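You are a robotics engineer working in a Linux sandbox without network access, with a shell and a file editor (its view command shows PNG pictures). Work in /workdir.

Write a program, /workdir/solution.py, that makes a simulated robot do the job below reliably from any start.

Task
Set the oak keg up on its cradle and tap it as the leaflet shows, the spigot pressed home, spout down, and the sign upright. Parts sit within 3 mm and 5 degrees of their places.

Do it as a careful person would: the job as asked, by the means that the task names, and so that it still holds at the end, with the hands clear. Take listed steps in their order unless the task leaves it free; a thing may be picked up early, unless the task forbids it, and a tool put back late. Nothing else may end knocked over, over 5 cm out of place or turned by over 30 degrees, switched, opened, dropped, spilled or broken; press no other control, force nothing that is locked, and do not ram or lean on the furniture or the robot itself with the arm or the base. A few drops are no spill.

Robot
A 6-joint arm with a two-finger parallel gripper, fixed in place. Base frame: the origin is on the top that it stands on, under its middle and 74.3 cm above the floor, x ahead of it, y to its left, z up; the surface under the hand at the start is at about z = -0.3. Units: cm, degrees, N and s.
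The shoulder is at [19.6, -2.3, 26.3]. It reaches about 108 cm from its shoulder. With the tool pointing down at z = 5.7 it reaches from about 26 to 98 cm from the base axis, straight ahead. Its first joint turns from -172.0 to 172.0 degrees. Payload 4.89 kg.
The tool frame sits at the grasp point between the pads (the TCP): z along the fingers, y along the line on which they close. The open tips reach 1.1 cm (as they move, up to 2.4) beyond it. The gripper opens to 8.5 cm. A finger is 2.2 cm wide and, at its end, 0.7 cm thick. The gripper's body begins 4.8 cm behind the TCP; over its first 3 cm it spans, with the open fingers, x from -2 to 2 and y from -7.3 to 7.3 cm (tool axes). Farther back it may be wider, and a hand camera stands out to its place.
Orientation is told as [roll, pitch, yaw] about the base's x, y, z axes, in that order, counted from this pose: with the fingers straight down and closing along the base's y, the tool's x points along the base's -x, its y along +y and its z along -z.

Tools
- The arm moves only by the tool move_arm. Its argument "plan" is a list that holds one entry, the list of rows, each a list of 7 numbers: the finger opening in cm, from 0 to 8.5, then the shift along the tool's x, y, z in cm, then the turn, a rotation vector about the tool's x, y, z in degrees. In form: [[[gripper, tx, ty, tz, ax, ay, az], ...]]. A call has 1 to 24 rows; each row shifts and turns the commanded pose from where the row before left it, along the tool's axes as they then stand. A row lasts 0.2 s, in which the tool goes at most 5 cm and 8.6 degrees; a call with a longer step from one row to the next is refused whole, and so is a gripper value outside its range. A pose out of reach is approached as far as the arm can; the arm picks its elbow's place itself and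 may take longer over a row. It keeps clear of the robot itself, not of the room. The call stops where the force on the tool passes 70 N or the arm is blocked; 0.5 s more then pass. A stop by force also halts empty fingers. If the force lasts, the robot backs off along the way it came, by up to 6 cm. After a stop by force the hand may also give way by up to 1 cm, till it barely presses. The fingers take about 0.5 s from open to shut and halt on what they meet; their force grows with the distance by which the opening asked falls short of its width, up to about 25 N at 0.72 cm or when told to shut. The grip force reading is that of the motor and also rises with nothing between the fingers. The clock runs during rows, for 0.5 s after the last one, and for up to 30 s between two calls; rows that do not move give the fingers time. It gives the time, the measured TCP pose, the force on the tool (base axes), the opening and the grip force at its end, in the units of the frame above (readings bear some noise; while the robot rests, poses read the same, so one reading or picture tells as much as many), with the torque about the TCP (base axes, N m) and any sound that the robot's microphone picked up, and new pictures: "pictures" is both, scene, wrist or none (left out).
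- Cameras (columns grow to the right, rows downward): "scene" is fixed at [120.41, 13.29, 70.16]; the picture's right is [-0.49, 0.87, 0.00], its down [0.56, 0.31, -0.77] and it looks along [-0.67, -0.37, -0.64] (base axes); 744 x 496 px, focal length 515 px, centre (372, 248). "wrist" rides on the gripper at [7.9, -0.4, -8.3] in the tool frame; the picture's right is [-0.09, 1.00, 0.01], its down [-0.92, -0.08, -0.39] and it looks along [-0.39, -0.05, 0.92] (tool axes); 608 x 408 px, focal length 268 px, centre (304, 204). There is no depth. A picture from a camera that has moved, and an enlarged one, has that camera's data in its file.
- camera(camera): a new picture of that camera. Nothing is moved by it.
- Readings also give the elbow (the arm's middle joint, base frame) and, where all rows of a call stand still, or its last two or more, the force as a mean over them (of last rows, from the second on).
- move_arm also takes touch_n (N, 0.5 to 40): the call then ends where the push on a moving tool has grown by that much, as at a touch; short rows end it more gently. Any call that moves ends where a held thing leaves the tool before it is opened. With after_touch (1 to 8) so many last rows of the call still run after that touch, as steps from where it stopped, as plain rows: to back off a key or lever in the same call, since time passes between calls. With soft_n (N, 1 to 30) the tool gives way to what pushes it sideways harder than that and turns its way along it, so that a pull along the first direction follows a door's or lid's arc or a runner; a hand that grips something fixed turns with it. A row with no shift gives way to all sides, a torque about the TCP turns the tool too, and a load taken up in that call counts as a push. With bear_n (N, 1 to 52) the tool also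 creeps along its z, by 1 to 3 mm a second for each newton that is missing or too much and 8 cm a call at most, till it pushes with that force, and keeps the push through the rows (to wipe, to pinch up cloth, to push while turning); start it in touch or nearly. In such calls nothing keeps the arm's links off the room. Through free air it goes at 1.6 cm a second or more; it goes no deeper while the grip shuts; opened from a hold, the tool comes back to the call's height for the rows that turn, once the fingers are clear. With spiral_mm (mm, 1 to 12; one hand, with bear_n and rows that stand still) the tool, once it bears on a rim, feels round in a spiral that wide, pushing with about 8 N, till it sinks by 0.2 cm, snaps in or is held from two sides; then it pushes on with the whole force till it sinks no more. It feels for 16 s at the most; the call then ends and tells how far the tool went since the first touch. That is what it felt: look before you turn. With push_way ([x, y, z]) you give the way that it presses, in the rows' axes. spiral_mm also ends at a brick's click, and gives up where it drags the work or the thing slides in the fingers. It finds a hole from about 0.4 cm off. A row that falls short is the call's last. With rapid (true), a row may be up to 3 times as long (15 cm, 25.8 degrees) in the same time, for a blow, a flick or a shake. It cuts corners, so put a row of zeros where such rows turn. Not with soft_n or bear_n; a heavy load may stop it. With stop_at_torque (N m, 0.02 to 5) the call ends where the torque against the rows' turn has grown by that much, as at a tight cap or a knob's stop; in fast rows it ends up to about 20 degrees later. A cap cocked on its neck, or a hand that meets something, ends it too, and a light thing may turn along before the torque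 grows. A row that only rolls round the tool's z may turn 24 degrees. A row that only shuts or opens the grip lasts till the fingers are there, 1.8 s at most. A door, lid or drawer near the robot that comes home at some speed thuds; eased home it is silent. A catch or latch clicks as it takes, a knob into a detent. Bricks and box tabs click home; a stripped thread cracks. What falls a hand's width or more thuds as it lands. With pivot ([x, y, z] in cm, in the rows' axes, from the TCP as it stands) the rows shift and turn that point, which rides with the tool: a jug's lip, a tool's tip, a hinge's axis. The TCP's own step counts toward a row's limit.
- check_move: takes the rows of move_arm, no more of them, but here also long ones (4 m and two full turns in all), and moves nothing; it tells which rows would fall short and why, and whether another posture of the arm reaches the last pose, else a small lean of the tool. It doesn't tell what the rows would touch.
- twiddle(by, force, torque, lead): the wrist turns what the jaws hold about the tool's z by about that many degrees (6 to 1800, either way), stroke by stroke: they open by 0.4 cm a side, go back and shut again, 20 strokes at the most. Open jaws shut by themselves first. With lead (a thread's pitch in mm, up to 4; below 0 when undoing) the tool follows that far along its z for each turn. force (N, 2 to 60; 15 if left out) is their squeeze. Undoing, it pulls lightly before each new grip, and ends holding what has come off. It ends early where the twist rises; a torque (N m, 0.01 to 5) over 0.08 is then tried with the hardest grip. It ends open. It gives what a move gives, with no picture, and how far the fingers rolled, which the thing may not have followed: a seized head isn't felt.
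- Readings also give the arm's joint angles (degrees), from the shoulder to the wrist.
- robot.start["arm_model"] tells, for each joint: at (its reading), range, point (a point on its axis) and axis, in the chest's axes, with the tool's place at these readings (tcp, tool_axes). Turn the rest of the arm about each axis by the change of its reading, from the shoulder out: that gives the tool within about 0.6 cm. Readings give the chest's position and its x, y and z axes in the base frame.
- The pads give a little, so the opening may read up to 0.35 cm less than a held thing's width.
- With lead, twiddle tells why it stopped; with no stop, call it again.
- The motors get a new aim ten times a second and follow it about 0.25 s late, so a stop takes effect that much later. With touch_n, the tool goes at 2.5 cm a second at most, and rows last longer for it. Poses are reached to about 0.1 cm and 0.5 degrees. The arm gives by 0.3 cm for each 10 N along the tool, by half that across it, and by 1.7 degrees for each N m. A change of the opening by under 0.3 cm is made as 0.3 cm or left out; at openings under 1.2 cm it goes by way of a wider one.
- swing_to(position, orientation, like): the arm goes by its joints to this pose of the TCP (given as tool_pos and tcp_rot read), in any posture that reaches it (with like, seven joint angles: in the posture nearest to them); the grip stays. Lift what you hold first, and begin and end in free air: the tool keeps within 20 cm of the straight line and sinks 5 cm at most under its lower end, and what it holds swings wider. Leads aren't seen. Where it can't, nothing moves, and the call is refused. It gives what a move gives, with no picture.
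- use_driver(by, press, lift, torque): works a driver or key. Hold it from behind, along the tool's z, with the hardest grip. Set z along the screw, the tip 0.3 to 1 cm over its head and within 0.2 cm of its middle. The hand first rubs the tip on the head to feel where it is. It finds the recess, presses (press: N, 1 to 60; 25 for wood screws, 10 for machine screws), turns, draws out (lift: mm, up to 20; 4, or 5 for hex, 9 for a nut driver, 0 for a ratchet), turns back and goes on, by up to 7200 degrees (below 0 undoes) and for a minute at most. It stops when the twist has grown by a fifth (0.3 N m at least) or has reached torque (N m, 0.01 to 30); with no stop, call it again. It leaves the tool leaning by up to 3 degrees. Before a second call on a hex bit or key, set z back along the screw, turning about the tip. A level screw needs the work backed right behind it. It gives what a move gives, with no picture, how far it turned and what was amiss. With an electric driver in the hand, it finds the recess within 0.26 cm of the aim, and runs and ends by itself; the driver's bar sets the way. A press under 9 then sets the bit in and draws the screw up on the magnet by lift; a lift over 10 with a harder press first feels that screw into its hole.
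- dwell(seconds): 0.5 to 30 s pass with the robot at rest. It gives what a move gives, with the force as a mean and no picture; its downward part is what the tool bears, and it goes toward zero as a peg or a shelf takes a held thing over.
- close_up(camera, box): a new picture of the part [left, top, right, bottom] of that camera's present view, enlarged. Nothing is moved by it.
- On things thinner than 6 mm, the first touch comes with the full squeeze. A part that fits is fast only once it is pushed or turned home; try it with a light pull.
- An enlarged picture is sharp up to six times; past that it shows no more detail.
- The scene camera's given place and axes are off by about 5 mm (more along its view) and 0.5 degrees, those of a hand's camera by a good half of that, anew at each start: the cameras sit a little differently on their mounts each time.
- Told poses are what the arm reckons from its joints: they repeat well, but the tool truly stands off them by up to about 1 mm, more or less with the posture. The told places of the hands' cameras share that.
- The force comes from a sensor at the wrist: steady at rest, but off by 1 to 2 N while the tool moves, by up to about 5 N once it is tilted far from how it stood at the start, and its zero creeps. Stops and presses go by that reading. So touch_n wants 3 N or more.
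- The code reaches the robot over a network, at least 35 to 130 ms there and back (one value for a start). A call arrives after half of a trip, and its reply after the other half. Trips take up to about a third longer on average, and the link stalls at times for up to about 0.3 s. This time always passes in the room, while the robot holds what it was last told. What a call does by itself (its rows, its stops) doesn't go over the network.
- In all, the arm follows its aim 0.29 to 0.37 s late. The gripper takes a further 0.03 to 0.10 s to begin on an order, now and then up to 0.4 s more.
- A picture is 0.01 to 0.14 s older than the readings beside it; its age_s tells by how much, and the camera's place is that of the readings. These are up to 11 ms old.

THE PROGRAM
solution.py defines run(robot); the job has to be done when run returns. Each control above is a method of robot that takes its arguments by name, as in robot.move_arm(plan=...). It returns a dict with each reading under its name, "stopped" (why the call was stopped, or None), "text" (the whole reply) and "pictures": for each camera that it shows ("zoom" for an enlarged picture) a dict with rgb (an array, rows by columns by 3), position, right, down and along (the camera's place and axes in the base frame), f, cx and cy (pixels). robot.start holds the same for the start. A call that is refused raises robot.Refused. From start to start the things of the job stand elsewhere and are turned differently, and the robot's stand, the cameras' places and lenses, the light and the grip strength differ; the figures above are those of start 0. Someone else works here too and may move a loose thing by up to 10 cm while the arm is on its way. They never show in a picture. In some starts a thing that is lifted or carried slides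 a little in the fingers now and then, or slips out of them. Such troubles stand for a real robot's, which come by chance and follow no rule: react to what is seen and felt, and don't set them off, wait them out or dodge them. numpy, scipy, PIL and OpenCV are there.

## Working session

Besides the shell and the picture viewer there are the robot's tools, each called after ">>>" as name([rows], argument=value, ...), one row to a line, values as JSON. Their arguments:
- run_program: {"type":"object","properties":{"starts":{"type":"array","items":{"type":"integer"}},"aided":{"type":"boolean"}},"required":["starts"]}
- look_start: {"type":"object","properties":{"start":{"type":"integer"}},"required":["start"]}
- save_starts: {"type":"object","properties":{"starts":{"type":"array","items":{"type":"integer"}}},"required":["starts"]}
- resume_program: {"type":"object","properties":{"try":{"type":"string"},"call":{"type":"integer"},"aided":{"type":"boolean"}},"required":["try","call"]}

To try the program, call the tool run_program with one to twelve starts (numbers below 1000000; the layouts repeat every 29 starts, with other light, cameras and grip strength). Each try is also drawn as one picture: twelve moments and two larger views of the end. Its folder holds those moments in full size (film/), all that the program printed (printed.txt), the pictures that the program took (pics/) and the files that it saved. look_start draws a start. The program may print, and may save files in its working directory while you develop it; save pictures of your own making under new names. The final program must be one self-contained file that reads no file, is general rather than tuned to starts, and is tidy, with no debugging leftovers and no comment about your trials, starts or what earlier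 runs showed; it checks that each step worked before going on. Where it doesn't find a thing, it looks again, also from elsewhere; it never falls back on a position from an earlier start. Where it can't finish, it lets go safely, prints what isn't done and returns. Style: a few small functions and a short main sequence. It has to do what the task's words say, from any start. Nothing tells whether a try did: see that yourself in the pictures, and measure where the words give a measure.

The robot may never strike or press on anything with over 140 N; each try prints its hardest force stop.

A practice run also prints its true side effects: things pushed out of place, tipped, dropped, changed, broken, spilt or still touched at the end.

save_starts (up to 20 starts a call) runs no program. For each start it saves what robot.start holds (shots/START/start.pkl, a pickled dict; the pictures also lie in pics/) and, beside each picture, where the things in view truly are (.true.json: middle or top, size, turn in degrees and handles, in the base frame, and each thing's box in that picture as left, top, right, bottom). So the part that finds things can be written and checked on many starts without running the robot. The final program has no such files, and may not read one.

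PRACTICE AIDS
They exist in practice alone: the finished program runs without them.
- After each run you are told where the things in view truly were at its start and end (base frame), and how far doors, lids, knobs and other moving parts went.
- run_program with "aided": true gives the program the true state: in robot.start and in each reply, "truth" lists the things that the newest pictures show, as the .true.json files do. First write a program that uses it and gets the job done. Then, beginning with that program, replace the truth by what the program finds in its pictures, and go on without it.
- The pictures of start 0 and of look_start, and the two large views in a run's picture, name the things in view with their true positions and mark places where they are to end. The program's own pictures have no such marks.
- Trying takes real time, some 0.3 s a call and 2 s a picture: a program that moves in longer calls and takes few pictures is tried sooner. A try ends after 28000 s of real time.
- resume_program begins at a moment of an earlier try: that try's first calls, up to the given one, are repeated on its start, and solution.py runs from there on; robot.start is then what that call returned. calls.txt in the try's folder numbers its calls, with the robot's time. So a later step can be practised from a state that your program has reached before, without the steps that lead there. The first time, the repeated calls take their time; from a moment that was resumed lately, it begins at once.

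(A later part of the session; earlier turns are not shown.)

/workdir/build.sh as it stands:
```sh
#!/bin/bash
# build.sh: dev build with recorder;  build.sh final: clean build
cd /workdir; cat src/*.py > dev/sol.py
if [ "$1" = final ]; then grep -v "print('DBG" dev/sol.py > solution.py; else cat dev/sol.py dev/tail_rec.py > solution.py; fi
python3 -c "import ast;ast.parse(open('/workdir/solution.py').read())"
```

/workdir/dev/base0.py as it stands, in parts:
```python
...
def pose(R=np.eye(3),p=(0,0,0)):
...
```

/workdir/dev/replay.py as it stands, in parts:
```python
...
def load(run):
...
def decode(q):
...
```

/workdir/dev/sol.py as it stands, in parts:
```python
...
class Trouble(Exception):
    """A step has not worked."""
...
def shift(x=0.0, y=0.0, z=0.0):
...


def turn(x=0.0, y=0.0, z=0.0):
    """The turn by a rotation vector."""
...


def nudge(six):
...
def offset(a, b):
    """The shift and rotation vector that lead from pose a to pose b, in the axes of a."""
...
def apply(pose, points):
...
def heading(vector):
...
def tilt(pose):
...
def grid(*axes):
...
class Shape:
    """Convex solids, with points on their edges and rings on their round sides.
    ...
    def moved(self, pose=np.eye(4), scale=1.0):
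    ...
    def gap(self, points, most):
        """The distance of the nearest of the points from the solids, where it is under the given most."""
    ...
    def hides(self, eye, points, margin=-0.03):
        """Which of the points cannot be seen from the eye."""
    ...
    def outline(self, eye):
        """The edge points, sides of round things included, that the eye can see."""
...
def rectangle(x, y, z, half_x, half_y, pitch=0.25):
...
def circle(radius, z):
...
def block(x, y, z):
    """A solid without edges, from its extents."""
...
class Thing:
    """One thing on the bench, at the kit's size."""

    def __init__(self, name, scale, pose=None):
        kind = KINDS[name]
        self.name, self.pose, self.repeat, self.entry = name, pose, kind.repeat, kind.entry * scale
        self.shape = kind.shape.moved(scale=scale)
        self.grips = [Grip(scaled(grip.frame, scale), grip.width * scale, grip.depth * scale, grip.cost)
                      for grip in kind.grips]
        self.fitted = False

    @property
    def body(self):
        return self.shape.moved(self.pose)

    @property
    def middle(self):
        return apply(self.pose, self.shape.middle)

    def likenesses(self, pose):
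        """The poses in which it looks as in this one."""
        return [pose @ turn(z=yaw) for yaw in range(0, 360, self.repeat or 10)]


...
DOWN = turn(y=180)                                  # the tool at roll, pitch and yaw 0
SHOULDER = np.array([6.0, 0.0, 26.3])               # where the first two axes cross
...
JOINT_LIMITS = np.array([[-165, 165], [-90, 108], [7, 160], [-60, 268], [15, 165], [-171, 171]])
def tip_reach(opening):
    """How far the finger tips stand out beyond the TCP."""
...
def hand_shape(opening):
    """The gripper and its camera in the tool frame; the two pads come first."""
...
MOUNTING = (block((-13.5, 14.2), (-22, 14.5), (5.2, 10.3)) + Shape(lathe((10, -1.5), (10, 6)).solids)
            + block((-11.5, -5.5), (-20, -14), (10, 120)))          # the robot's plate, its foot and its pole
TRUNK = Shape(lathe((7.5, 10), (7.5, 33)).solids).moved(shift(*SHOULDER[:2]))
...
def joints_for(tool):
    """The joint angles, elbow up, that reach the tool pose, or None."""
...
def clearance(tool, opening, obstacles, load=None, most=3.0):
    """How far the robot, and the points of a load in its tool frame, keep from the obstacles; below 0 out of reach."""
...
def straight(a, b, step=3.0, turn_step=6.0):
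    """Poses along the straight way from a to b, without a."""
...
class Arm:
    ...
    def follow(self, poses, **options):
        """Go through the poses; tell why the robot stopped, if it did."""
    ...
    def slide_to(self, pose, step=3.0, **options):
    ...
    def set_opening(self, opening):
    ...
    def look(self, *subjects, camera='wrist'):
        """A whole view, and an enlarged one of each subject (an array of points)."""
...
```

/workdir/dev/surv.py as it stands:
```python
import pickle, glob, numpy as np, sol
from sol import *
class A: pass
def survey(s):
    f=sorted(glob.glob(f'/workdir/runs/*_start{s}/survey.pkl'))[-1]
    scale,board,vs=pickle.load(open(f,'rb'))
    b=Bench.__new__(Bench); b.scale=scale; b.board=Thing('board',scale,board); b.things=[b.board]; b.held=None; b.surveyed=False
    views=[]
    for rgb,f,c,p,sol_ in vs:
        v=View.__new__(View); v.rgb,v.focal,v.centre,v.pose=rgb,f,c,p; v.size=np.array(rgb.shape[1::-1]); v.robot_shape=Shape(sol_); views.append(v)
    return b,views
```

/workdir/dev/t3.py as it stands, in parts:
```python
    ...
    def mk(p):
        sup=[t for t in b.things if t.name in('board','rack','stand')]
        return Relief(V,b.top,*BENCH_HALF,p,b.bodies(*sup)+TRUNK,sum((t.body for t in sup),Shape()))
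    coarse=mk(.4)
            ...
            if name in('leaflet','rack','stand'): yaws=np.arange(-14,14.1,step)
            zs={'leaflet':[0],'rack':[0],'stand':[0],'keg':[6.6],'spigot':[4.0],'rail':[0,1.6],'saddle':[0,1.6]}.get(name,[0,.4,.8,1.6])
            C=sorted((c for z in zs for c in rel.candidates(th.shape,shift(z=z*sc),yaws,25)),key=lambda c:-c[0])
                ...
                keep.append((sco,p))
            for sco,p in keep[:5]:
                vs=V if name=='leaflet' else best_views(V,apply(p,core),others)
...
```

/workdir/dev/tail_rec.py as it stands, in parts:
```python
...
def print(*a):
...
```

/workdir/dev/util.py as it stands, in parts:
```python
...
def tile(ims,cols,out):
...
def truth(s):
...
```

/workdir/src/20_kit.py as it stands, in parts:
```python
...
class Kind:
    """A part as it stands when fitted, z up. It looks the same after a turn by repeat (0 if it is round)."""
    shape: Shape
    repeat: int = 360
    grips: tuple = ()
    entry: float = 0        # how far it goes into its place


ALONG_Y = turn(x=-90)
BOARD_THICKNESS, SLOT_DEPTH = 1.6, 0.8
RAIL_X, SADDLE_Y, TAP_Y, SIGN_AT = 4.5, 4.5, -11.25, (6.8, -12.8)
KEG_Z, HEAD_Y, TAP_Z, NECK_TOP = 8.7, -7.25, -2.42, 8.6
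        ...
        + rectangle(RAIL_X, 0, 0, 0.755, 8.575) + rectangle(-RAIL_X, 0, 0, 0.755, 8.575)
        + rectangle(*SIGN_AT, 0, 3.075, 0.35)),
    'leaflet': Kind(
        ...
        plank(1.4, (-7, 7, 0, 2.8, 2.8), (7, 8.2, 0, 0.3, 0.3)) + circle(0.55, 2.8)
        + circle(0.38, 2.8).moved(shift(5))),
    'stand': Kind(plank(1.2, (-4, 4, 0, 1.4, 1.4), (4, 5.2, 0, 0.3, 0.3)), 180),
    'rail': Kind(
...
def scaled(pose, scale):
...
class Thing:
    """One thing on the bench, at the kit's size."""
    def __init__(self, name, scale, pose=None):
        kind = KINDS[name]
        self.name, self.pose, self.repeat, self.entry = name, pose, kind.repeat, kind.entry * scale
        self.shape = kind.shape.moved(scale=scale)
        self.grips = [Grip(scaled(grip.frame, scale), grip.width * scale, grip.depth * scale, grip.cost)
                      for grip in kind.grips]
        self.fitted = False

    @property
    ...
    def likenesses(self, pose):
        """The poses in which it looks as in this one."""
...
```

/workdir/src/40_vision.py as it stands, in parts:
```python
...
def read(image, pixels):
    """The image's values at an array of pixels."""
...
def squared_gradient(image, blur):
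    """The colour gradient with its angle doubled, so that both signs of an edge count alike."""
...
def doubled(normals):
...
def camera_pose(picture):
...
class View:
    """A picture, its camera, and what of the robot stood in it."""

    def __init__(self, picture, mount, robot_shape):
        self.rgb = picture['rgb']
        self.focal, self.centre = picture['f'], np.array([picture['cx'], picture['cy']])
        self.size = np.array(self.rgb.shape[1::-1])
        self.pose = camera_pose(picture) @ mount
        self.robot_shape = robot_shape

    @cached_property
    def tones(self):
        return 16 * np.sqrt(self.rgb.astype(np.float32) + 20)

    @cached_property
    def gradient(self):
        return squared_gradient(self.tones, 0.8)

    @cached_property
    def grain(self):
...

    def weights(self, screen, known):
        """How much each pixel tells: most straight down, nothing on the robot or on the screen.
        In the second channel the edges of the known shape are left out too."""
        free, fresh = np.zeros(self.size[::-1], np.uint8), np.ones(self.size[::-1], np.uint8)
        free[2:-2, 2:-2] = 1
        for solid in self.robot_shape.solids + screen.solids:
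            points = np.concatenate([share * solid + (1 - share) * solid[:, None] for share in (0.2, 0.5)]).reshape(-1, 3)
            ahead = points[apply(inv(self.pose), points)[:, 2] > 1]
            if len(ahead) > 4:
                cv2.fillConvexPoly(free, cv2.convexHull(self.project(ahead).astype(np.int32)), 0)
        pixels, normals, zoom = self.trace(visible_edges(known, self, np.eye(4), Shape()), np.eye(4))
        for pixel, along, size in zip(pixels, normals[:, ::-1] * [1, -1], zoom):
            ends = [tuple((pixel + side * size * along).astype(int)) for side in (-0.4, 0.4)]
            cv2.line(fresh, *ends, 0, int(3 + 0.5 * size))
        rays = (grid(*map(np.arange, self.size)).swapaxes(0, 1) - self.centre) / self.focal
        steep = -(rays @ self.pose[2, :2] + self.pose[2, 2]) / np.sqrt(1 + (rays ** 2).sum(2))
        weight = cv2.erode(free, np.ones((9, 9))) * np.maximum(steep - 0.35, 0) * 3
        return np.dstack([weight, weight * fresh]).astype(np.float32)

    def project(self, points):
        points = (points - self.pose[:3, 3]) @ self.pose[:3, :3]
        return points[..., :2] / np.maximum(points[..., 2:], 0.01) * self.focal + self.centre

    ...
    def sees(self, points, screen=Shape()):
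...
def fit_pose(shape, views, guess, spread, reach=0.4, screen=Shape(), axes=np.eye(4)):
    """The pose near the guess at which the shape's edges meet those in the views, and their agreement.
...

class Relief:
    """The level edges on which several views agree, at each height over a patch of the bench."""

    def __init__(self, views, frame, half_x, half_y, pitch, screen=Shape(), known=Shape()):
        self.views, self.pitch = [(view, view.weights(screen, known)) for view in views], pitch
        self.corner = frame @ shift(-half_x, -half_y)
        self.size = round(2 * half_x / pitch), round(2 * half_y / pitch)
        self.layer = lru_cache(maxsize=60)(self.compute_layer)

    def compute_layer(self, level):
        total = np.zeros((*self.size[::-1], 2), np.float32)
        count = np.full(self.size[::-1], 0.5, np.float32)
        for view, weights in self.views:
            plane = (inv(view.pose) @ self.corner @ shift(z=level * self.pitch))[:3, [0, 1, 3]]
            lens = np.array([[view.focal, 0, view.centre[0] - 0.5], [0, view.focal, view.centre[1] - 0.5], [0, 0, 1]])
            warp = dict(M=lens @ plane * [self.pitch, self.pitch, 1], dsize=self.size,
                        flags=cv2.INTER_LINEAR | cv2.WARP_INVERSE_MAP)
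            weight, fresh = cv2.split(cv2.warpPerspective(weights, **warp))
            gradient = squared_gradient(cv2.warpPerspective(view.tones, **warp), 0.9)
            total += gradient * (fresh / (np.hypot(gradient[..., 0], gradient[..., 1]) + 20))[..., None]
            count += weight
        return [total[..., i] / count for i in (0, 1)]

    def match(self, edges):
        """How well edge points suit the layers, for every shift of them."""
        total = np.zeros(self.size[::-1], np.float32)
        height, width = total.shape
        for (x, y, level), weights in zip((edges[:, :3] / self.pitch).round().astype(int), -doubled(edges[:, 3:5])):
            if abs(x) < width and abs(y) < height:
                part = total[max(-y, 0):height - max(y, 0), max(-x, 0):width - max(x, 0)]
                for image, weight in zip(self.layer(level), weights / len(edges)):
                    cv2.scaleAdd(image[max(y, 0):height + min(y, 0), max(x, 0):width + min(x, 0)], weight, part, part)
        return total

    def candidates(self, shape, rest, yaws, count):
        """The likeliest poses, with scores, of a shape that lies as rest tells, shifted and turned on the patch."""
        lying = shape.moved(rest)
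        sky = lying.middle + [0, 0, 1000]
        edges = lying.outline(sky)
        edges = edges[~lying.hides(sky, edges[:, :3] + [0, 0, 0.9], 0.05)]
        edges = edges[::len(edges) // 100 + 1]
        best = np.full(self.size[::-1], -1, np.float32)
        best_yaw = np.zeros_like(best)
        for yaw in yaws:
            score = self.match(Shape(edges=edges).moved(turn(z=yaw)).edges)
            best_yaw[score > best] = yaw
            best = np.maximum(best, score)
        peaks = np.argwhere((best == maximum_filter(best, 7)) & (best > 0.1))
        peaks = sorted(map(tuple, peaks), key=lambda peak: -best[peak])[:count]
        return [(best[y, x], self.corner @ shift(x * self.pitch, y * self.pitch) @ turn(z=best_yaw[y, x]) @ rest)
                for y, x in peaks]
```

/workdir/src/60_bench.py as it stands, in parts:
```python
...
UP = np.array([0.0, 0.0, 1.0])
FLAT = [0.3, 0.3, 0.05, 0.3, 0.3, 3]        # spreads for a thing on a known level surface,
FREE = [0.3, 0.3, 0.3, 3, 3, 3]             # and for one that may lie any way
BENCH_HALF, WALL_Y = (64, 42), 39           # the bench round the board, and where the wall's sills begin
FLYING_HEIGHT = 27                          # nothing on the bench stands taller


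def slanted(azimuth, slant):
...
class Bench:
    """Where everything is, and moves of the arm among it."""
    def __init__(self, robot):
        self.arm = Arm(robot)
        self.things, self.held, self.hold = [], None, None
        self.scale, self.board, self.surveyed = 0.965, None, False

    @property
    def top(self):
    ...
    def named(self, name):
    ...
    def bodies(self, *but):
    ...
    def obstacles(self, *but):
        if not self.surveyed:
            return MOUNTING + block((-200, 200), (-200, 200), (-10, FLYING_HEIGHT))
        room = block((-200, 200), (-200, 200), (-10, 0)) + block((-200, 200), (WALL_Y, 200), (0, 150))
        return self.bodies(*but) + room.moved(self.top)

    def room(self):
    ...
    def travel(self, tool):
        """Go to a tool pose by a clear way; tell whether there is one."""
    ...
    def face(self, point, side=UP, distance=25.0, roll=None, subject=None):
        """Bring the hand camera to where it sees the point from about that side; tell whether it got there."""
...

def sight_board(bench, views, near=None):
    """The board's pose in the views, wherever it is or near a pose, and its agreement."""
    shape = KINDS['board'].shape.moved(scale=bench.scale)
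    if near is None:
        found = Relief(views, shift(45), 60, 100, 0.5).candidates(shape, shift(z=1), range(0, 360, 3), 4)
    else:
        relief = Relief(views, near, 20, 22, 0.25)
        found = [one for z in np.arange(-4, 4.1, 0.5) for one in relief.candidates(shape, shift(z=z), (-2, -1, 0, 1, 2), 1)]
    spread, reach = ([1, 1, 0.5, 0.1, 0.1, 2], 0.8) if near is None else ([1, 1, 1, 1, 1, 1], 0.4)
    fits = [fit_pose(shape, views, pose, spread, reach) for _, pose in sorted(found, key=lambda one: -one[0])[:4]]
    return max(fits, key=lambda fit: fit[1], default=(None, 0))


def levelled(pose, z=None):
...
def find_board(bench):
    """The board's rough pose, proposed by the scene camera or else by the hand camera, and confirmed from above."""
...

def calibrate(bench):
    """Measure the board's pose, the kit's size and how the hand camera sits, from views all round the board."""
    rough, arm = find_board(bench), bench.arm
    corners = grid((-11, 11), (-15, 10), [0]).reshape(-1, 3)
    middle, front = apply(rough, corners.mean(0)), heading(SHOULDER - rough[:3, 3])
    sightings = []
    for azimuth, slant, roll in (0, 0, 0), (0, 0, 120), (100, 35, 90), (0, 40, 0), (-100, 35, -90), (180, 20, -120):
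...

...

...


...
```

```bash
cd /workdir && python3 - <<'E'
s=open('src/40_vision.py').read()
s=s.replace("""            best_yaw[score > best] = yaw
""","""            length = (turn(z=yaw)[1::-1, 0] * (np.ptp(edges[:, 0]) + 0.5) / self.pitch).round().astype(int)
            runs_on = np.maximum(np.roll(score, length, (0, 1)), np.roll(score, -length, (0, 1)))
            score -= 0.6 * np.maximum(runs_on, 0)       # a long line is no part
            best_yaw[score > best] = yaw
""")
open('src/40_vision.py','w').write(s)
s=open('dev/t3.py').read()
s=s.replace("keep[:5]","keep[:12 if name in ('sign','handle') else 4]")
open('dev/t3.py','w').write(s)
E
./build.sh; cd dev; (python3 t3.py 0 3 1 2 5 7 > ../tmp/o1 &  python3 t3.py 6 4 8 9 10 > ../tmp/o2; wait); cat ../tmp/o1 ../tmp/o2 | awk '$2=="sign"||$2=="handle"||$4<0.66||(substr($5,2)+0>0.35)' | cut -c1-95
```

```text
0 sign    0.53 0.55 e1.05 [76 73 64] | 0.55 0.24 e31.35 [63 66 62] | 0.41 0.22 e32.89 [76 70 64
0 handle  0.59 0.72 e0.04 [83 65 45] | 0.42 0.55 e1.21 [85 69 49] | 0.38 0.36 e43.24 [153 157 1
3 leaflet 0.29 0.86 e0.58 [139 143 133] | 0.29 0.78 e0.41 [132 127 117] | 0.29 0.58 e0.31 [139 
3 sign    0.48 0.53 e1.23 [60 61 57] | 0.46 0.44 e19.12 [46 61 50] | 0.44 0.42 e1.48 [68 61 43]
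3 handle  0.74 0.74 e0.13 [92 69 52] | 0.53 0.55 e1.14 [94 71 52] | 0.48 0.48 e42.30 [14 19 16]
1 leaflet 0.41 0.72 e0.87 [162 163 163] | 0.31 0.69 e0.69 [171 170 172] | 0.28 0.72 e1.40 [176 
1 sign    0.58 0.74 e1.00 [67 71 68] | 0.52 0.52 e1.24 [126 113  74] | 0.44 0.31 e32.36 [65 87 
1 handle  0.70 0.77 e0.09 [93 70 55] | 0.45 0.39 e67.08 [57 52 32] | 0.39 0.35 e43.84 [113 102 
2 saddle  0.57 0.74 e0.44 [179 120  98] | 0.47 0.77 e0.34 [149  96  82] | 0.45 0.74 e0.49 [174 
2 sign    0.60 0.22 e31.71 [57 61 62] | 0.58 0.22 e91.25 [44 59 55] | 0.41 0.18 e30.13 [41 55 4
2 handle  0.65 0.60 e0.26 [106  84  69] | 0.36 0.45 e9.93 [74 72 69] | 0.40 0.38 e60.39 [111  9
5 sign    0.42 0.27 e65.64 [43 62 53] | 0.46 0.19 e57.94 [35 51 44] | 0.45 0.16 e22.11 [102 137
5 handle  0.68 0.63 e0.08 [94 74 62] | 0.41 0.40 e3.82 [110  90  67] | 0.47 0.33 e1.85 [88 93 8
7 sign    0.47 0.47 e0.91 [73 77 72] | 0.41 0.33 e67.84 [167 180 168] | 0.42 0.26 e68.50 [139 1
7 handle  0.71 0.66 e0.08 [89 74 58] | 0.49 0.42 e61.58 [107  52  33] | 0.38 0.42 e58.28 [47 64
6 dish    0.81 0.65 e0.11 [173  97  45] | 0.50 0.55 e0.28 [172  88  42] | 0.44 0.22 e16.66 [62 
6 sign    0.53 0.24 e64.91 [41 48 35] | 0.48 0.22 e39.75 [ 87 110  87] | 0.49 0.21 e39.67 [ 87 
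6 handle  0.39 0.47 e1.53 [77 78 56] | 0.44 0.39 e32.75 [55 53 47] | 0.38 0.38 e53.47 [115 101 
4 leaflet 0.42 0.62 e0.96 [143 133 113] | 0.31 0.60 e1.65 [153 149 141] | 0.34 0.56 e0.99 [156 
4 sign    0.50 0.82 e0.13 [37 39 35] | 0.48 0.28 e44.53 [191 172 124] | 0.57 0.18 e31.66 [81 87
4 handle  0.43 0.48 e37.08 [48 46 32] | 0.53 0.42 e15.88 [190 169 115] | 0.56 0.38 e27.11 [194 
8 leaflet 0.30 0.86 e0.57 [210 204 189] | 0.29 0.84 e0.49 [204 202 191] | 0.29 0.70 e2.18 [207 
8 sign    0.52 0.80 e0.45 [71 74 69] | 0.49 0.41 e1.54 [70 73 61] | 0.44 0.34 e18.91 [187 133 1
8 bung    0.85 0.60 e-1.00 [188 138  84] | 0.64 0.41 e-1.00 [189 138  84] | 0.27 0.21 e-1.00 [1
8 handle  0.68 0.64 e0.16 [113  93  79] | 0.52 0.39 e1.48 [115  97  82] | 0.39 0.38 e94.24 [102
9 sign    0.52 0.68 e0.23 [67 66 68] | 0.41 0.38 e1.55 [98 92 74] | 0.57 0.26 e31.15 [57 62 58]
9 handle  0.72 0.74 e0.09 [98 74 57] | 0.53 0.50 e1.36 [104  81  61] | 0.40 0.45 e74.52 [44 33 
10 leaflet 0.33 0.72 e0.48 [145 142 136] | 0.35 0.69 e0.60 [145 140 136] | 0.31 0.54 e2.65 [150
10 keg     0.34 0.65 e0.04 [116  88  57] | 0.20 0.20 e35.77 [120 108  91] | 0.16 0.21 e30.99 [1
10 sign    0.44 0.63 e0.05 [56 56 52] | 0.57 0.18 e31.40 [68 74 73] | 0.54 0.17 e91.30 [22 34 2
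10 handle  0.67 0.68 e0.30 [81 60 48] | 0.37 0.42 e18.50 [72 67 47] | 0.40 0.35 e55.75 [103  83
```

```bash
cd /workdir/dev && cat > t4.py <<'E'
from surv import *; import util
ims=[]
for s,nm in ((2,'sign'),(5,'sign'),(0,'sign'),(6,'sign'),(6,'handle'),(4,'handle')):
    b,V=survey(s); c=np.array([t for t in util.truth(s) if nm in t['name']][0]['centre'])
    vs=sorted([v for v in V if v.sees(c[None])[0]],key=lambda v:norm(v.pose[:3,3]-c)/v.focal)[:8]
    for v in vs:
        u=v.project(c); h=7*v.focal/((c-v.pose[:3,3])@v.pose[:3,2]); k=75/h
        ims.append(cv2.warpAffine(v.rgb,np.array([[k,0,75-k*u[0]],[0,k,75-k*u[1]]]),(150,150),flags=cv2.INTER_CUBIC))
    ims+=[np.zeros((150,150,3),np.uint8)]*(8-len(vs))
util.tile(ims,8,'/workdir/tmp/a.png')
E
python3 t4.py
```

```text
(no output)
```

View /workdir/tmp/a.png

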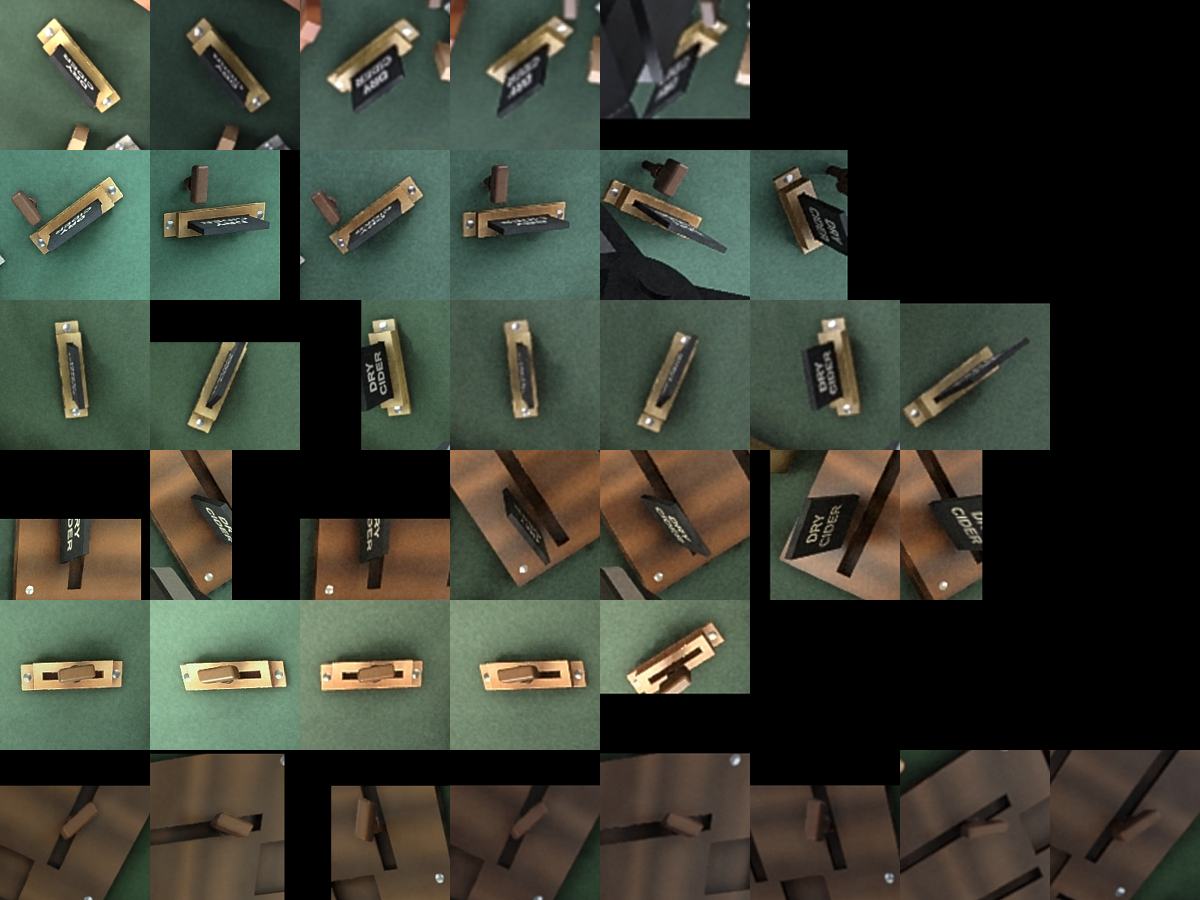

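```bash
cd /workdir && python3 - <<'E'
s=open('src/40_vision.py').read()
a=s.index("    def weights(self"); b=s.index("    def project(self")
s=s[:a]+'''    def weights(self, screen):
        """How much each pixel tells about the bench: most straight down, nothing on the robot or on the screen."""
        free = np.zeros(self.size[::-1], np.uint8)
        free[2:-2, 2:-2] = 1
        for solid in self.robot_shape.solids + screen.solids:
            points = np.concatenate([share * solid + (1 - share) * solid[:48, None] for share in (0.2, 0.5)]).reshape(-1, 3)
            ahead = np.r_[solid, points][apply(inv(self.pose), np.r_[solid, points])[:, 2] > 1]
            if len(ahead) > 4:
                cv2.fillConvexPoly(free, cv2.convexHull(self.project(ahead).astype(np.int32)), 0)
        rays = (grid(*map(np.arange, self.size)).swapaxes(0, 1) - self.centre) / self.focal
        steep = -(rays @ self.pose[2, :2] + self.pose[2, 2]) / np.sqrt(1 + (rays ** 2).sum(2))
        return (cv2.erode(free, np.ones((9, 9))) * np.maximum(steep - 0.35, 0) * 3).astype(np.float32)

'''+s[b:]
a=s.index("class Relief")
s=s[:a]+'''class Relief:
    """The level and upright edges on which several views agree, at each height over a patch of the bench."""

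    def __init__(self, views, frame, half_x, half_y, pitch, screen=Shape()):
        self.pitch, self.corner = pitch, frame @ shift(-half_x, -half_y)
        self.size = round(2 * half_x / pitch), round(2 * half_y / pitch)
        self.layer = lru_cache(maxsize=60)(self.compute_layer)
        self.sources = []
        for view in views:
            zoom = pitch * view.focal / (inv(frame) @ view.pose)[2, 3]
            tones = cv2.GaussianBlur(view.tones, (0, 0), np.clip(0.35 * zoom, 0.1, 5))
            self.sources.append((view, np.dstack([tones, view.weights(screen) * np.float32(min(zoom, 2) / 1.5)])))

    def compute_layer(self, level):
        total = np.zeros((3, *self.size[::-1]), np.float32)
        count = np.full((2, *self.size[::-1]), 0.5, np.float32)
        for view, image in self.sources:
            plane = inv(view.pose) @ self.corner @ shift(z=level * self.pitch)
            lens = np.array([[view.focal, 0, view.centre[0] - 0.5], [0, view.focal, view.centre[1] - 0.5], [0, 0, 1]])
            image = cv2.warpPerspective(image, lens @ plane[:3, [0, 1, 3]] * [self.pitch, self.pitch, 1], self.size,
                                        flags=cv2.INTER_LINEAR | cv2.WARP_INVERSE_MAP)
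            left, top, width, height = cv2.boundingRect((image[..., 3] > 0).astype(np.uint8))
            if width and height:
                rows, columns = slice(top, top + height), slice(left, left + width)
                weight = image[rows, columns, 3]
                a, b = cv2.split(squared_gradient(image[rows, columns, :3], 0.9))
                gain = weight / (cv2.magnitude(a, b) + 10)
                eye = (inv(plane)[:3, 3] / self.pitch).astype(np.float32)
                y, x = (np.float32(axis) - at for axis, at in zip(np.ogrid[rows, columns], eye[1::-1]))
                aslant = 1 / (x * x + y * y + 0.1 * eye[2] ** 2)
                total[:, rows, columns] += gain * [a, b, aslant * (a * (y * y - x * x) - 2 * b * x * y)]
                count[:, rows, columns] += weight, weight * aslant * (x * x + y * y)
        return total / count[[0, 0, 1]]

    def match(self, edges):
        """How well edge points suit the layers, for every shift of them."""
        total = np.zeros(self.size[::-1], np.float32)
        height, width = total.shape
        places = (edges[:, :3] / self.pitch).round().astype(int)
        for (x, y, level), weights in zip(places, np.c_[-doubled(edges[:, 3:5]), edges[:, 5] ** 8]):
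            part = total[max(-y, 0):height - max(y, 0), max(-x, 0):width - max(x, 0)]
            for image, weight in zip(self.layer(level), weights):
                if abs(weight) > 0.1 and abs(x) < width and abs(y) < height:
                    cv2.scaleAdd(image[max(y, 0):height + min(y, 0), max(x, 0):width + min(x, 0)], weight, part, part)
        return total / len(edges)

    def candidates(self, shape, rest, yaws, count):
        """The likeliest poses, with scores, of a shape that lies as rest tells, shifted and turned on the patch."""
        lying = shape.moved(rest)
        sky = lying.middle + [0, 0, 1000]
        edges = lying.outline(sky)
        edges = edges[~lying.hides(sky, edges[:, :3] + [0, 0, 0.9], 0.05)]
        edges = np.r_[edges, lying.edges[(np.abs(lying.edges[:, 5]) > 0.95) & (lying.edges[:, 2] > 1.5)]]
        edges = edges[::len(edges) // 100 + 1]
        best = np.full(self.size[::-1], -1, np.float32)
        best_yaw = np.zeros_like(best)
        for yaw in yaws:
            score = self.match(Shape(edges=edges).moved(turn(z=yaw)).edges)
            length = (turn(z=yaw)[1::-1, 0] * (np.ptp(edges[:, 0]) + 0.5) / self.pitch).round().astype(int)
            runs_on = np.minimum(np.roll(score, length, (0, 1)), np.roll(score, -length, (0, 1)))
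            score -= 0.8 * np.maximum(runs_on, 0)       # a long line is no part
            best_yaw[score > best] = yaw
            best = np.maximum(best, score)
        peaks = np.argwhere((best == maximum_filter(best, 7)) & (best > 0.1))
        peaks = sorted(map(tuple, peaks), key=lambda peak: -best[peak])[:count]
        return [(best[y, x], self.corner @ shift(x * self.pitch, y * self.pitch) @ turn(z=best_yaw[y, x]) @ rest)
                for y, x in peaks]


'''
open('src/40_vision.py','w').write(s)
s=open('dev/t3.py').read()
s=s.replace(",sum((t.body for t in sup),Shape()))",")").replace("b,V=survey(s);","b,V=survey(s,True);").replace("[0,.4,.8,1.6]","[0,.4,.8,1.2,1.6]")
open('dev/t3.py','w').write(s)
s=open('dev/surv.py').read()
s=s.replace("def survey(s):","def survey(s,more=False):").replace("    scale,board,vs","    run=f.split('/')[-2]; scale,board,vs").replace("    return b,views","""    if more:
        import replay
        st,calls=replay.load(run); P=[(replay.decode(q),n) for n,k,q in calls if n in('camera','close_up') and k['camera']=='wrist']
        pic=lambda q:list(q['pictures'].values())[0]
        mount=inv(camera_pose(pic(P[-1][0])))@views[-1].pose
        hand=views[-1].robot_shape.moved(inv(views[-1].pose))
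        for q,n in P[:-len(views)]:
            if n=='close_up': v=View(pic(q),mount,None); v.robot_shape=hand.moved(v.pose); views.append(v)
    return b,views""")
open('dev/surv.py','w').write(s)
E
./build.sh; cd dev; time (python3 t3.py 0 3 1 2 5 7 > ../tmp/o1 &  python3 t3.py 6 4 8 9 10 > ../tmp/o2; wait); cat ../tmp/o1 ../tmp/o2 | awk '$2=="sign"||$2=="handle"||$4<0.6||(substr($5,2)+0>0.35)' | sed 's/\[[^]]*\]//g' | cut -c1-95
```

```text
Still running in the background as job /tmp/bash_jobs.1000/c9eed3ccf7b0 (pid 2354).
```

```bash
free -m; top -bn1 | head -12; cat /workdir/tmp/o1 /workdir/tmp/o2 | wc -l
```

```text
               total        used        free      shared  buff/cache   available
Mem:            3984        3901          83          13          35          83
Swap:              0           0           0
Still running in the background as job /tmp/bash_jobs.1000/a935e0714509 (pid 2383).
```

```bash
kill -9 -- -$(cat /tmp/bash_jobs.1000/c9eed3ccf7b0/pid); kill -9 -- -$(cat /tmp/bash_jobs.1000/a935e0714509/pid); sleep 3; free -m; cat /workdir/tmp/o1 /workdir/tmp/o2 | wc -l
```

```text
               total        used        free      shared  buff/cache   available
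Mem:            3984         305        3736          13         133        3679
Swap:              0           0           0
0bash: kill: (-2383) - No such process
```

```bash
cd /workdir && python3 - <<'E'
s=open('src/40_vision.py').read()
s=s.replace("""        self.layer = lru_cache(maxsize=60)(self.compute_layer)
        self.sources = []
""","""        self.layers, self.sources = {}, []
""").replace("""    def compute_layer(self, level):
""","""    def layer(self, level):
        if level not in self.layers:
            self.layers[level] = self.compute_layer(level)
        return self.layers[level]

    def compute_layer(self, level):
""").replace("""    @cached_property
    def tones""","""    @property
    def tones""")
open('src/40_vision.py','w').write(s)
E
./build.sh; cd dev; export OMP_NUM_THREADS=1 OPENBLAS_NUM_THREADS=1; ulimit -v 2500000; time (timeout 200 python3 t3.py 2 > ../tmp/o1 &  timeout 200 python3 t3.py 4 > ../tmp/o2; wait); cat ../tmp/o1 ../tmp/o2 | sed 's/\[[^]]*\]//g' | cut -c1-95
```

```text
2 leaflet 0.56 0.91 e0.33  | 0.45 0.62 e2.73  | 0.36 0.68 e1.37  4.2s
2 keg     0.37 0.70 e0.12  | 0.18 0.22 e28.97  | 0.17 0.15 e44.63  0.7s
2 rack    0.58 0.62 e-1.00  | 0.27 0.44 e-1.00  | 0.30 0.22 e-1.00  2.7s
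2 stand   0.46 0.69 e-1.00  | 0.24 0.18 e-1.00  | 0.23 0.18 e-1.00  0.4s
2 rail    0.66 0.81 e0.05  | 0.62 0.79 e0.21  | 0.45 0.81 e0.06  5.1s
2 rail    0.62 0.79 e0.21  | 0.45 0.80 e0.05  | 0.35 0.78 e0.22  1.2s
2 saddle  0.51 0.74 e0.44  | 0.49 0.72 e0.09  | 0.35 0.43 e1.65  2.9s
2 saddle  0.49 0.72 e0.09  | 0.27 0.78 e0.10  | 0.34 0.34 e1.65  1.2s
2 spigot  0.47 0.70 e0.12  | 0.28 0.24 e31.77  | 0.24 0.19 e48.75  0.8s
2 dish    0.90 0.73 e0.16  | 0.42 0.31 e45.27  | 0.43 0.20 e34.21  2.0s
2 sign    0.54 0.61 e0.72  | 0.41 0.54 e0.08  | 0.30 0.30 e5.80  6.3s
2 bung    0.91 0.72 e0.12  | 0.35 0.42 e29.51  | 0.36 0.21 e59.47  0.4s
2 handle  0.71 0.63 e0.24  | 0.62 0.47 e10.03  | 0.48 0.35 e32.92  2.1s
2 peg     0.87 0.68 e0.05  | 0.46 0.40 e44.08  | 0.44 0.37 e45.36  0.4s
4 leaflet 0.53 0.74 e0.26  | 0.35 0.53 e6.52  | 0.34 0.46 e6.97  3.6s
4 keg     0.37 0.66 e0.14  | 0.21 0.18 e41.48  | 0.21 0.11 e53.53  0.5s
4 rack    0.63 0.70 e-1.00  | 0.34 0.47 e-1.00  | 0.37 0.37 e-1.00  2.0s
4 stand   0.58 0.81 e-1.00  | 0.29 0.63 e-1.00  | 0.39 0.52 e-1.00  0.4s
4 rail    0.62 0.84 e0.19  | 0.46 0.85 e0.20  | 0.53 0.78 e0.15  4.0s
4 rail    0.46 0.85 e0.20  | 0.53 0.78 e0.15  | 0.39 0.37 e19.36  1.0s
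4 saddle  0.53 0.82 e0.09  | 0.52 0.74 e0.09  | 0.38 0.74 e0.09  2.8s
4 saddle  0.52 0.74 e0.09  | 0.38 0.74 e0.09  | 0.35 0.63 e1.07  1.3s
4 spigot  0.50 0.74 e0.17  | 0.30 0.34 e8.48  | 0.30 0.31 e6.71  0.8s
4 dish    0.88 0.75 e0.11  | 0.73 0.66 e0.46  | 0.52 0.26 e14.48  2.0s
4 sign    0.56 0.75 e0.61  | 0.47 0.71 e1.04  | 0.57 0.55 e18.00  5.4s
4 bung    0.86 0.82 e0.20  | 0.36 0.41 e72.45  | 0.41 0.25 e59.15  0.5s
4 handle  0.61 0.68 e0.09  | 0.56 0.70 e38.53  | 0.58 0.66 e36.27  1.6s
4 peg     0.85 0.72 e0.09  | 0.45 0.34 e63.94  | 0.45 0.23 e18.83  0.4s
real	0m31.739s
user	0m57.532s
sys	0m1.014s
```

```bash
cd /workdir && python3 - <<'E'
s=open('src/40_vision.py').read()
s=s.replace("""    def candidates(self, shape, rest, yaws, count):
        \"\"\"The likeliest poses, with scores, of a shape that lies as rest tells, shifted and turned on the patch.\"\"\"
""","""    def footprint(self, shape):
        mask = np.zeros(self.size[::-1], np.uint8)
        for solid in shape.moved(inv(self.corner), 1 / self.pitch).solids:
            cv2.fillConvexPoly(mask, cv2.convexHull(solid[:, :2].round().astype(np.int32)), 1)
        return mask > 0

    def candidates(self, shape, rest, yaws, count, where=True):
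        \"\"\"The likeliest poses, with scores, of a shape that lies as rest tells, shifted and turned on the patch.\"\"\"
""").replace("""        peaks = np.argwhere((best == maximum_filter(best, 7)) & (best > 0.1))""","""        peaks = np.argwhere((best == maximum_filter(best * where, 7)) & (best > 0.1))""")
s=s.replace("""        self.pose = camera_pose(picture) @ mount
""","""        self.told = camera_pose(picture)
        self.pose = self.told @ mount
""")
open('src/40_vision.py','w').write(s)

s=open('src/60_bench.py').read()
a=s.index("def sight_board"); 
open('src/60_bench.py','w').write(s[:a])
rest=s[a:]
a=rest.index("def calibrate")
open('src/70_finding.py','w').write("# ---------------------------------------------------------------- finding things\n\n"+rest[:a]+'''def calibrate(bench, stations):
    """Measure the board's pose, the kit's size and how the hand camera sits, with more views round the board."""
    rough, arm = bench.board.pose, bench.arm
    corners = grid((-11, 11), (-15, 10), [0]).reshape(-1, 3)
    middle, front = apply(rough, corners.mean(0)), heading(SHOULDER - rough[:3, 3])
    for azimuth, slant, height, roll in stations:
        if bench.face(middle, slanted(front + azimuth, slant), height / np.cos(np.radians(slant)), roll):
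            view = arm.look(apply(rough, corners))[-1]
            pose, agreed = sight_board(bench, [view], rough)
            if agreed > 0.55:
                bench.sightings.append((view, apply(inv(view.pose) @ pose, corners * bench.scale)))
    if len(bench.sightings) < 4:
        raise Trouble('the board could not be measured')

    def misses(x):
        board = apply(rough @ shift(*x[:3]) @ turn(z=x[3]), corners * (bench.scale + x[4]))
        pairs = [(apply(inv(view.told @ nudge(x[5:])), board), seen) for view, seen in bench.sightings]
        angles = np.ravel([a[:, :2] / a[:, 2:] - b[:, :2] / b[:, 2:] for a, b in pairs])
        return np.r_[angles / 0.001, x[5:] / 0.5]

    x = least_squares(misses, np.zeros(11), loss='soft_l1').x
    print('DBG calib', len(bench.sightings), x.round(3), np.abs(misses(x)).max(), bench.scale + x[4])
    bench.scale += x[4]
    bench.things[0] = Thing('board', bench.scale, rough @ shift(*x[:3]) @ turn(z=x[3]))
    arm.mounts['wrist'] = nudge(x[5:])
    for view in bench.views + [view for view, _ in bench.sightings]:
        view.pose = view.told @ arm.mounts['wrist']


def fly_over(bench, side=UP):
    """Views of the whole bench."""
    spots = [(x, y) for y, xs in ((-14, (-44, -22, 0, 22, 44)), (14, (44, 22, 0, -22, -44))) for x in xs]
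    views = []
    for x, y in spots:
        spot = bench.top @ shift(x, y)
        if bench.face(spot[:3, 3], side, 43 / side[2]):
            views += bench.arm.look(apply(spot, circle(14, 0).edges[:, :3]))
    return views


def sharpest(views, point, screen, count=6):
    seeing = [view for view in views if view.sees(point[None], screen)[0]]
    return sorted(seeing, key=lambda view: norm(view.pose[:3, 3] - point) / view.focal)[:count]


def proposals(bench, thing, relief, rests):
    """Poses at which the relief's views seem to show the thing, with their merits, the best first."""
    supports = [other for other in bench.things if other.floors and other.pose is not None]
    floors = [(0, ~relief.footprint(sum((support.body for support in supports), Shape())))]
    floors += [(z, relief.footprint(support.body)) for support in supports for z in support.floors if thing.grips]
    yaws = np.arange(0, thing.repeat or 1, min(15, np.degrees(2.2 * relief.pitch / thing.shape.radius)))
    found = [one for z, where in floors for rest in rests
             for one in relief.candidates(thing.shape, shift(z=z) @ rest, yaws, 25, where)]
    screen, others, tried, fits = bench.bodies(thing), bench.bodies(thing, *supports), [], []
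    for score, pose in sorted(found, key=lambda one: -one[0]):
        new = all(norm(pose - other) > 0.7 for other in tried)
        if new and len(tried) < 8 and others.gap(apply(pose, thing.shape.skin), 1) > -0.35:
            tried.append(pose)
            views = sharpest(relief.views, apply(pose, thing.shape.middle), others)
            pose, agreed = fit_pose(thing.shape, views, pose, RESTING, 0.4, screen)
            fits.append((score * agreed ** 2, pose))
    return sorted(fits, key=lambda fit: -fit[0])


def inspect(bench, thing, count=2):
    """Look at a thing closely from several sides and correct its pose; tell how well it agrees."""
    views, front = [], heading(SHOULDER - thing.middle)
    for azimuth in np.array([50, -50, 180, 0])[:count]:
        if bench.face(thing.middle, slanted(front + azimuth, 35), 19 + thing.shape.radius, subject=thing):
            views.append(bench.arm.look(thing.body.corners)[-1])
    thing.pose, agreed = fit_pose(thing.shape, views, thing.pose, RESTING, 0.4, bench.bodies(thing))
    return agreed


def survey(bench):
    """Find everything on the bench."""
    bench.things = [Thing('board', bench.scale, find_board(bench))]
    calibrate(bench, [(0, 0, 42, 0), (0, 0, 42, 120), (100, 35, 42, 90), (0, 40, 42, 0), (-100, 35, 42, -90),
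                      (180, 20, 42, -120)])
    bench.views = fly_over(bench)
    relief = Relief(bench.views, bench.top, *BENCH_HALF, 0.4, MOUNTING + TRUNK)
    sizes = [Thing('leaflet', scale) for scale in (0.94, 0.965, 0.99)]
    (_, pose), leaflet = max(((proposals(bench, one, relief, one.rests)[0], one) for one in sizes), key=lambda fit: fit[0][0])
    leaflet.pose = pose
    bench.things.append(leaflet)
    keg = Thing('keg', bench.scale)
    keg.pose = proposals(bench, keg, relief, [shift(z=6.65 * bench.scale)])[0][1]
    bench.things.append(keg)
    bench.headroom = 8
    calibrate(bench, [(0, 0, 22, -120), (0, 25, 20, -30), (0, 0, 22, 60)])
    bench.things[2] = keg = Thing('keg', bench.scale, keg.pose)
    print('DBG keg', inspect(bench, keg))
    bench.things.append(Thing('chock', bench.scale, levelled(keg.pose, bench.top[2, 3])))
    views = bench.views + [view for view, _ in bench.sightings]
    for names in ('rack', 'stand', 'rail', 'rail', 'saddle', 'saddle', 'spigot'), ('dish', 'bung', 'peg', 'sign', 'handle'):
        supports = [other for other in bench.things if other.floors]
        relief = Relief(views, bench.top, *BENCH_HALF, 0.2, bench.bodies(*supports) + TRUNK)
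        for name in names:
            thing = Thing(name, bench.scale)
            bench.things.append(thing)
            found = proposals(bench, thing, relief, thing.rests[:1])
            for merit, thing.pose in found:
                agreed = inspect(bench, thing)
                print('DBG found', name, np.round([m for m, _ in found[:4]], 2), round(agreed, 2), thing.middle.round(2), round(tilt(thing.pose), 1))
                if agreed > 0.55:
                    break
    bench.headroom = 0


''')
s=open('src/60_bench.py').read()
s=s.replace("""FLAT = [0.3, 0.3, 0.05, 0.3, 0.3, 3]        # spreads""","""RESTING = [0.3, 0.3, 0.1, 1, 1, 4]          # spreads""")
s=s.replace("""        self.scale, self.board, self.surveyed = 0.965, None, False

""","""        self.scale, self.views, self.sightings = 0.965, [], []
        self.headroom = 27          # how tall the things may be that are not yet found

    @property
    def board(self):
        return self.things[0]

""").replace("FLYING_HEIGHT = 27                          # nothing on the bench stands taller\n","")
s=s.replace("""        if not self.surveyed:
            return MOUNTING + block((-200, 200), (-200, 200), (-10, FLYING_HEIGHT))
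        room = block((-200, 200), (-200, 200), (-10, 0)) + block((-200, 200), (WALL_Y, 200), (0, 150))
        return self.bodies(*but) + room.moved(self.top)
""","""        top = block((-200, 200), (-200, 200), (-10, self.headroom))
        if not self.things:
            return MOUNTING + top
        return self.bodies(*but) + (top + block((-200, 200), (WALL_Y, 200), (0, 150))).moved(self.top)
""")
open('src/60_bench.py','w').write(s)

s=open('src/40_vision.py').read()
s=s.replace("self.pitch, self.corner = pitch, frame","self.views, self.pitch, self.corner = views, pitch, frame")
open('src/40_vision.py','w').write(s)

s=open('src/20_kit.py').read()
s=s.replace("""    entry: float = 0        # how far it goes into its place
""","""    entry: float = 0        # how far it goes into its place
    floors: tuple = ()      # the heights over the bench at which parts stand on it or in it
""")
s=s.replace("+ rectangle(*SIGN_AT, 0, 3.075, 0.35)),","+ rectangle(*SIGN_AT, 0, 3.075, 0.35), floors=(BOARD_THICKNESS - SLOT_DEPTH, BOARD_THICKNESS)),")
s=s.replace("+ circle(0.38, 2.8).moved(shift(5))),","+ circle(0.38, 2.8).moved(shift(5)), floors=(1.15,)),")
s=s.replace("(4, 5.2, 0, 0.3, 0.3)), 180),","(4, 5.2, 0, 0.3, 0.3)), 180, floors=(0.4,)),")
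s=s.replace("""        self.fitted = False
""","""        self.floors = [z * scale for z in kind.floors]
        self.rests = [shift(z=-self.shape.corners[:, 2].min())]
        self.fitted = False
""")
open('src/20_kit.py','w').write(s)
E
cat > src/80_handling.py <<'E'
# ---------------------------------------------------------------- handling things

@dataclass
class Stance:
    """How the hand stands at a thing: its pose, its opening, and where it waits before and after."""
    tool: np.ndarray
    opening: float
    away: np.ndarray
    cost: float


def holds(thing):
    """All ways to hold a thing, as (cost, grip, the thing's pose in the tool frame), the best first."""
    found = []
    for grip, lean, flip in itertools.product(thing.grips, range(-60, 61, 10), (0, 180) if thing.repeat else (0,)):
        tool = grip.frame @ turn(z=flip) @ DOWN @ turn(y=lean) @ shift(z=grip.depth - tip_reach(grip.width))
        found.append((grip.cost + 0.3 * abs(lean) + 0.01 * lean ** 2, grip, inv(tool)))
    return sorted(found, key=lambda one: one[0])


def stance(tool, grip, obstacles):
    """The stance for the open hand at a tool pose, or None where there is no room or reach."""
    joints = joints_for(tool)
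    if joints is None:
        return None
    strain = np.maximum(15 - np.minimum(joints - JOINT_LIMITS[:, 0], JOINT_LIMITS[:, 1] - joints), 0).sum()
    for spare in 2.0, 1.2, 0.7:
        opening = min(grip.width + spare, 8.5)
        room = min(clearance(tool, width, obstacles) for width in (grip.width, opening))
        for away in (tool @ shift(z=-5), shift(z=5) @ tool) if room > 0.15 else ():
            if all(clearance(pose, opening, obstacles) > min(room, 0.6) - 0.05 for pose in straight(tool, away, 1.3)):
                return Stance(tool, opening, away, 2 * strain + 10 * (2 - spare) + 20 * max(1 - room, 0))
    return None


def plan_transfer(bench, thing, goal, way):
    """The best hold, and the stances at both ends, to take a thing to the goal, which it enters along the way."""
    obstacles, best = bench.obstacles(thing), None

    def best_stance(pose, grip, hold, out):
        tools = [like @ inv(hold) for like in thing.likenesses(pose)]
        found = [stance(tool, grip, obstacles) for tool in tools
                 if clearance(shift(*out) @ tool, grip.width, obstacles) > 0.15]
        return min(filter(None, found), key=lambda one: one.cost, default=None)

    for cost, grip, hold in holds(thing):
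        if best and cost >= best[0]:
            break
        body = Shape(hand_shape(round(grip.width, 1)).solids[2:])
        if body.gap(apply(hold, thing.shape.skin), 1) < 0.1:
            continue
        take = best_stance(thing.pose, grip, hold, 3 * UP)
        put = take and best_stance(goal, grip, hold, -(thing.entry + 1.5) * way)
        if put and (not best or cost + take.cost + put.cost < best[0]):
            best = cost + take.cost + put.cost, grip, hold, take, put
    return best and best[1:]


def measure_hold(bench, views, spread=FREE):
    """Correct how the thing sits in the hand; tell how well it agrees."""
    tool = bench.arm.tool
    pose, agreed = fit_pose(bench.held.shape, views, tool @ bench.hold, spread, 0.35, bench.bodies(), tool)
    print('DBG hold', (offset(tool @ bench.hold, pose)).round(2), round(agreed, 2))
    bench.hold = inv(tool) @ pose
    return agreed


def pick(bench, thing, grip, hold, take):
    arm = bench.arm
    arm.opening = 8.5
    if not bench.travel(take.away):
        arm.opening = take.opening
        if not bench.travel(take.away):
            raise Trouble(f'no way to the {thing.name}')
    views = arm.look(thing.body.corners)
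    pose, agreed = fit_pose(thing.shape, views[-1:], take.tool @ hold, [0.3, 0.3, 0.03, 0.3, 0.3, 3], 0.4, bench.bodies(thing))
    print('DBG before', thing.name, offset(take.tool @ hold, pose).round(2), round(agreed, 2), 'lean', round(180 - tilt(take.tool)))
    thing.pose = pose
    arm.set_opening(take.opening)
    arm.slide_to(pose @ inv(hold), 1.5)
    arm.set_opening(0)
    print('DBG grip', arm.width, grip.width, arm.force, arm.reading['finger_force'])
    hold = inv(arm.tool) @ pose
    bench.held, bench.hold = thing, shift(y=-(hold @ grip.frame)[1, 3]) @ hold
    arm.slide_to(shift(z=3) @ arm.aim, 1)
    measure_hold(bench, arm.look(apply(arm.tool @ bench.hold, thing.shape.corners))[-1:], [0.1, 0.1, 0.1, 1, 2, 1])


def place(bench, thing, base, seat, put, way):
    arm = bench.arm
    seat = inv(base.pose) @ min(thing.likenesses(base.pose @ seat), key=lambda pose: norm(pose - put.tool @ bench.hold))
    hover = shift(*-(thing.entry + 1.0) * way)
    if not bench.travel(hover @ base.pose @ seat @ inv(bench.hold)):
        raise Trouble(f'no way to the place of the {thing.name}')
    views = arm.look(apply(arm.tool @ bench.hold, thing.shape.corners))
    measure_hold(bench, views[-1:], [0.1, 0.1, 0.1, 1, 2, 1])
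    screen = bench.bodies(base) + thing.shape.moved(arm.tool @ bench.hold)
    pose, agreed = fit_pose(base.shape, views, base.pose, [0.1, 0.1, 0.05, 0.1, 0.1, 0.3], 0.25, screen)
    print('DBG base', offset(base.pose, pose).round(2), round(agreed, 2))
    goal = pose @ seat
    arm.slide_to(shift(*-(thing.entry + 0.4) * way) @ goal @ inv(bench.hold))
    print('DBG over', offset(goal, arm.tool @ bench.hold).round(2), arm.force)
    stopped = arm.slide_to(shift(*(thing.entry + 1.0) * way) @ arm.aim, 0.15, touch_n=5)
    print('DBG down', offset(goal, arm.tool @ bench.hold).round(2), arm.force, arm.reading['torque'], bool(stopped))
    views = arm.look(apply(arm.tool @ bench.hold, thing.shape.corners))
    measure_hold(bench, views[-1:], [0.1, 0.1, 0.1, 1, 2, 1])
    if (goal - arm.tool @ bench.hold)[:3, 3] @ way > 0.45:
        arm.follow([arm.aim] * 2, bear_n=10, spiral_mm=3, push_way=(way @ arm.aim[:3, :3]).tolist())
        print('DBG spiral', offset(goal, arm.tool @ bench.hold).round(2), arm.force, arm.reading['text'][:400])
        arm.aim = arm.tool
    thing.pose = arm.tool @ bench.hold
    bench.held = None
    arm.set_opening(put.opening)
    arm.slide_to(arm.aim @ inv(put.tool) @ put.away, 1.5)
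    thing.pose, agreed = fit_pose(thing.shape, arm.look(thing.body.corners)[-1:], thing.pose, FREE, 0.4, bench.bodies(thing))
    print('DBG after', offset(goal, thing.pose).round(2), round(agreed, 2))
    agreed = inspect(bench, thing)
    print('DBG inspected', offset(base.pose @ seat, thing.pose).round(2), round(agreed, 2))


E
cat > src/90_main.py <<'E'
STEPS = [('rail', 'board', shift(-RAIL_X, 0, -SLOT_DEPTH) @ turn(z=90)),
         ('rail', 'board', shift(RAIL_X, 0, -SLOT_DEPTH) @ turn(z=90)),
         ('saddle', 'board', shift(0, SADDLE_Y, 1.2 - SLOT_DEPTH)),
         ('saddle', 'board', shift(0, -SADDLE_Y, 1.2 - SLOT_DEPTH)),
         ('dish', 'board', shift(0, TAP_Y, -SLOT_DEPTH)),
         ('keg', 'board', shift(z=KEG_Z + 0.4)),
         ('spigot', 'keg', shift(0, HEAD_Y - 4.05, TAP_Z)),
         ('handle', 'spigot', shift(z=1.2 - 1.77)),
         ('bung', 'keg', shift(z=NECK_TOP - 1)),
         ('peg', 'bung', shift(z=1.0)),
         ('sign', 'board', shift(*SIGN_AT, -SLOT_DEPTH))]


def run(robot):
    bench = Bench(robot)
    survey(bench)
    for name, base, seat in STEPS:
        thing, base = [one for one in bench.named(name) if not one.fitted][0], bench.named(base)[0]
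        seat = scaled(seat, bench.scale)
        way = base.pose[:3, 1] if name == 'spigot' else -base.pose[:3, 2]
        grip, hold, take, put = plan_transfer(bench, thing, base.pose @ seat, way)
        pick(bench, thing, grip, hold, take)
        place(bench, thing, base, seat, put, way)
        thing.fitted = True
E
./build.sh
```

```text
(no output)
```

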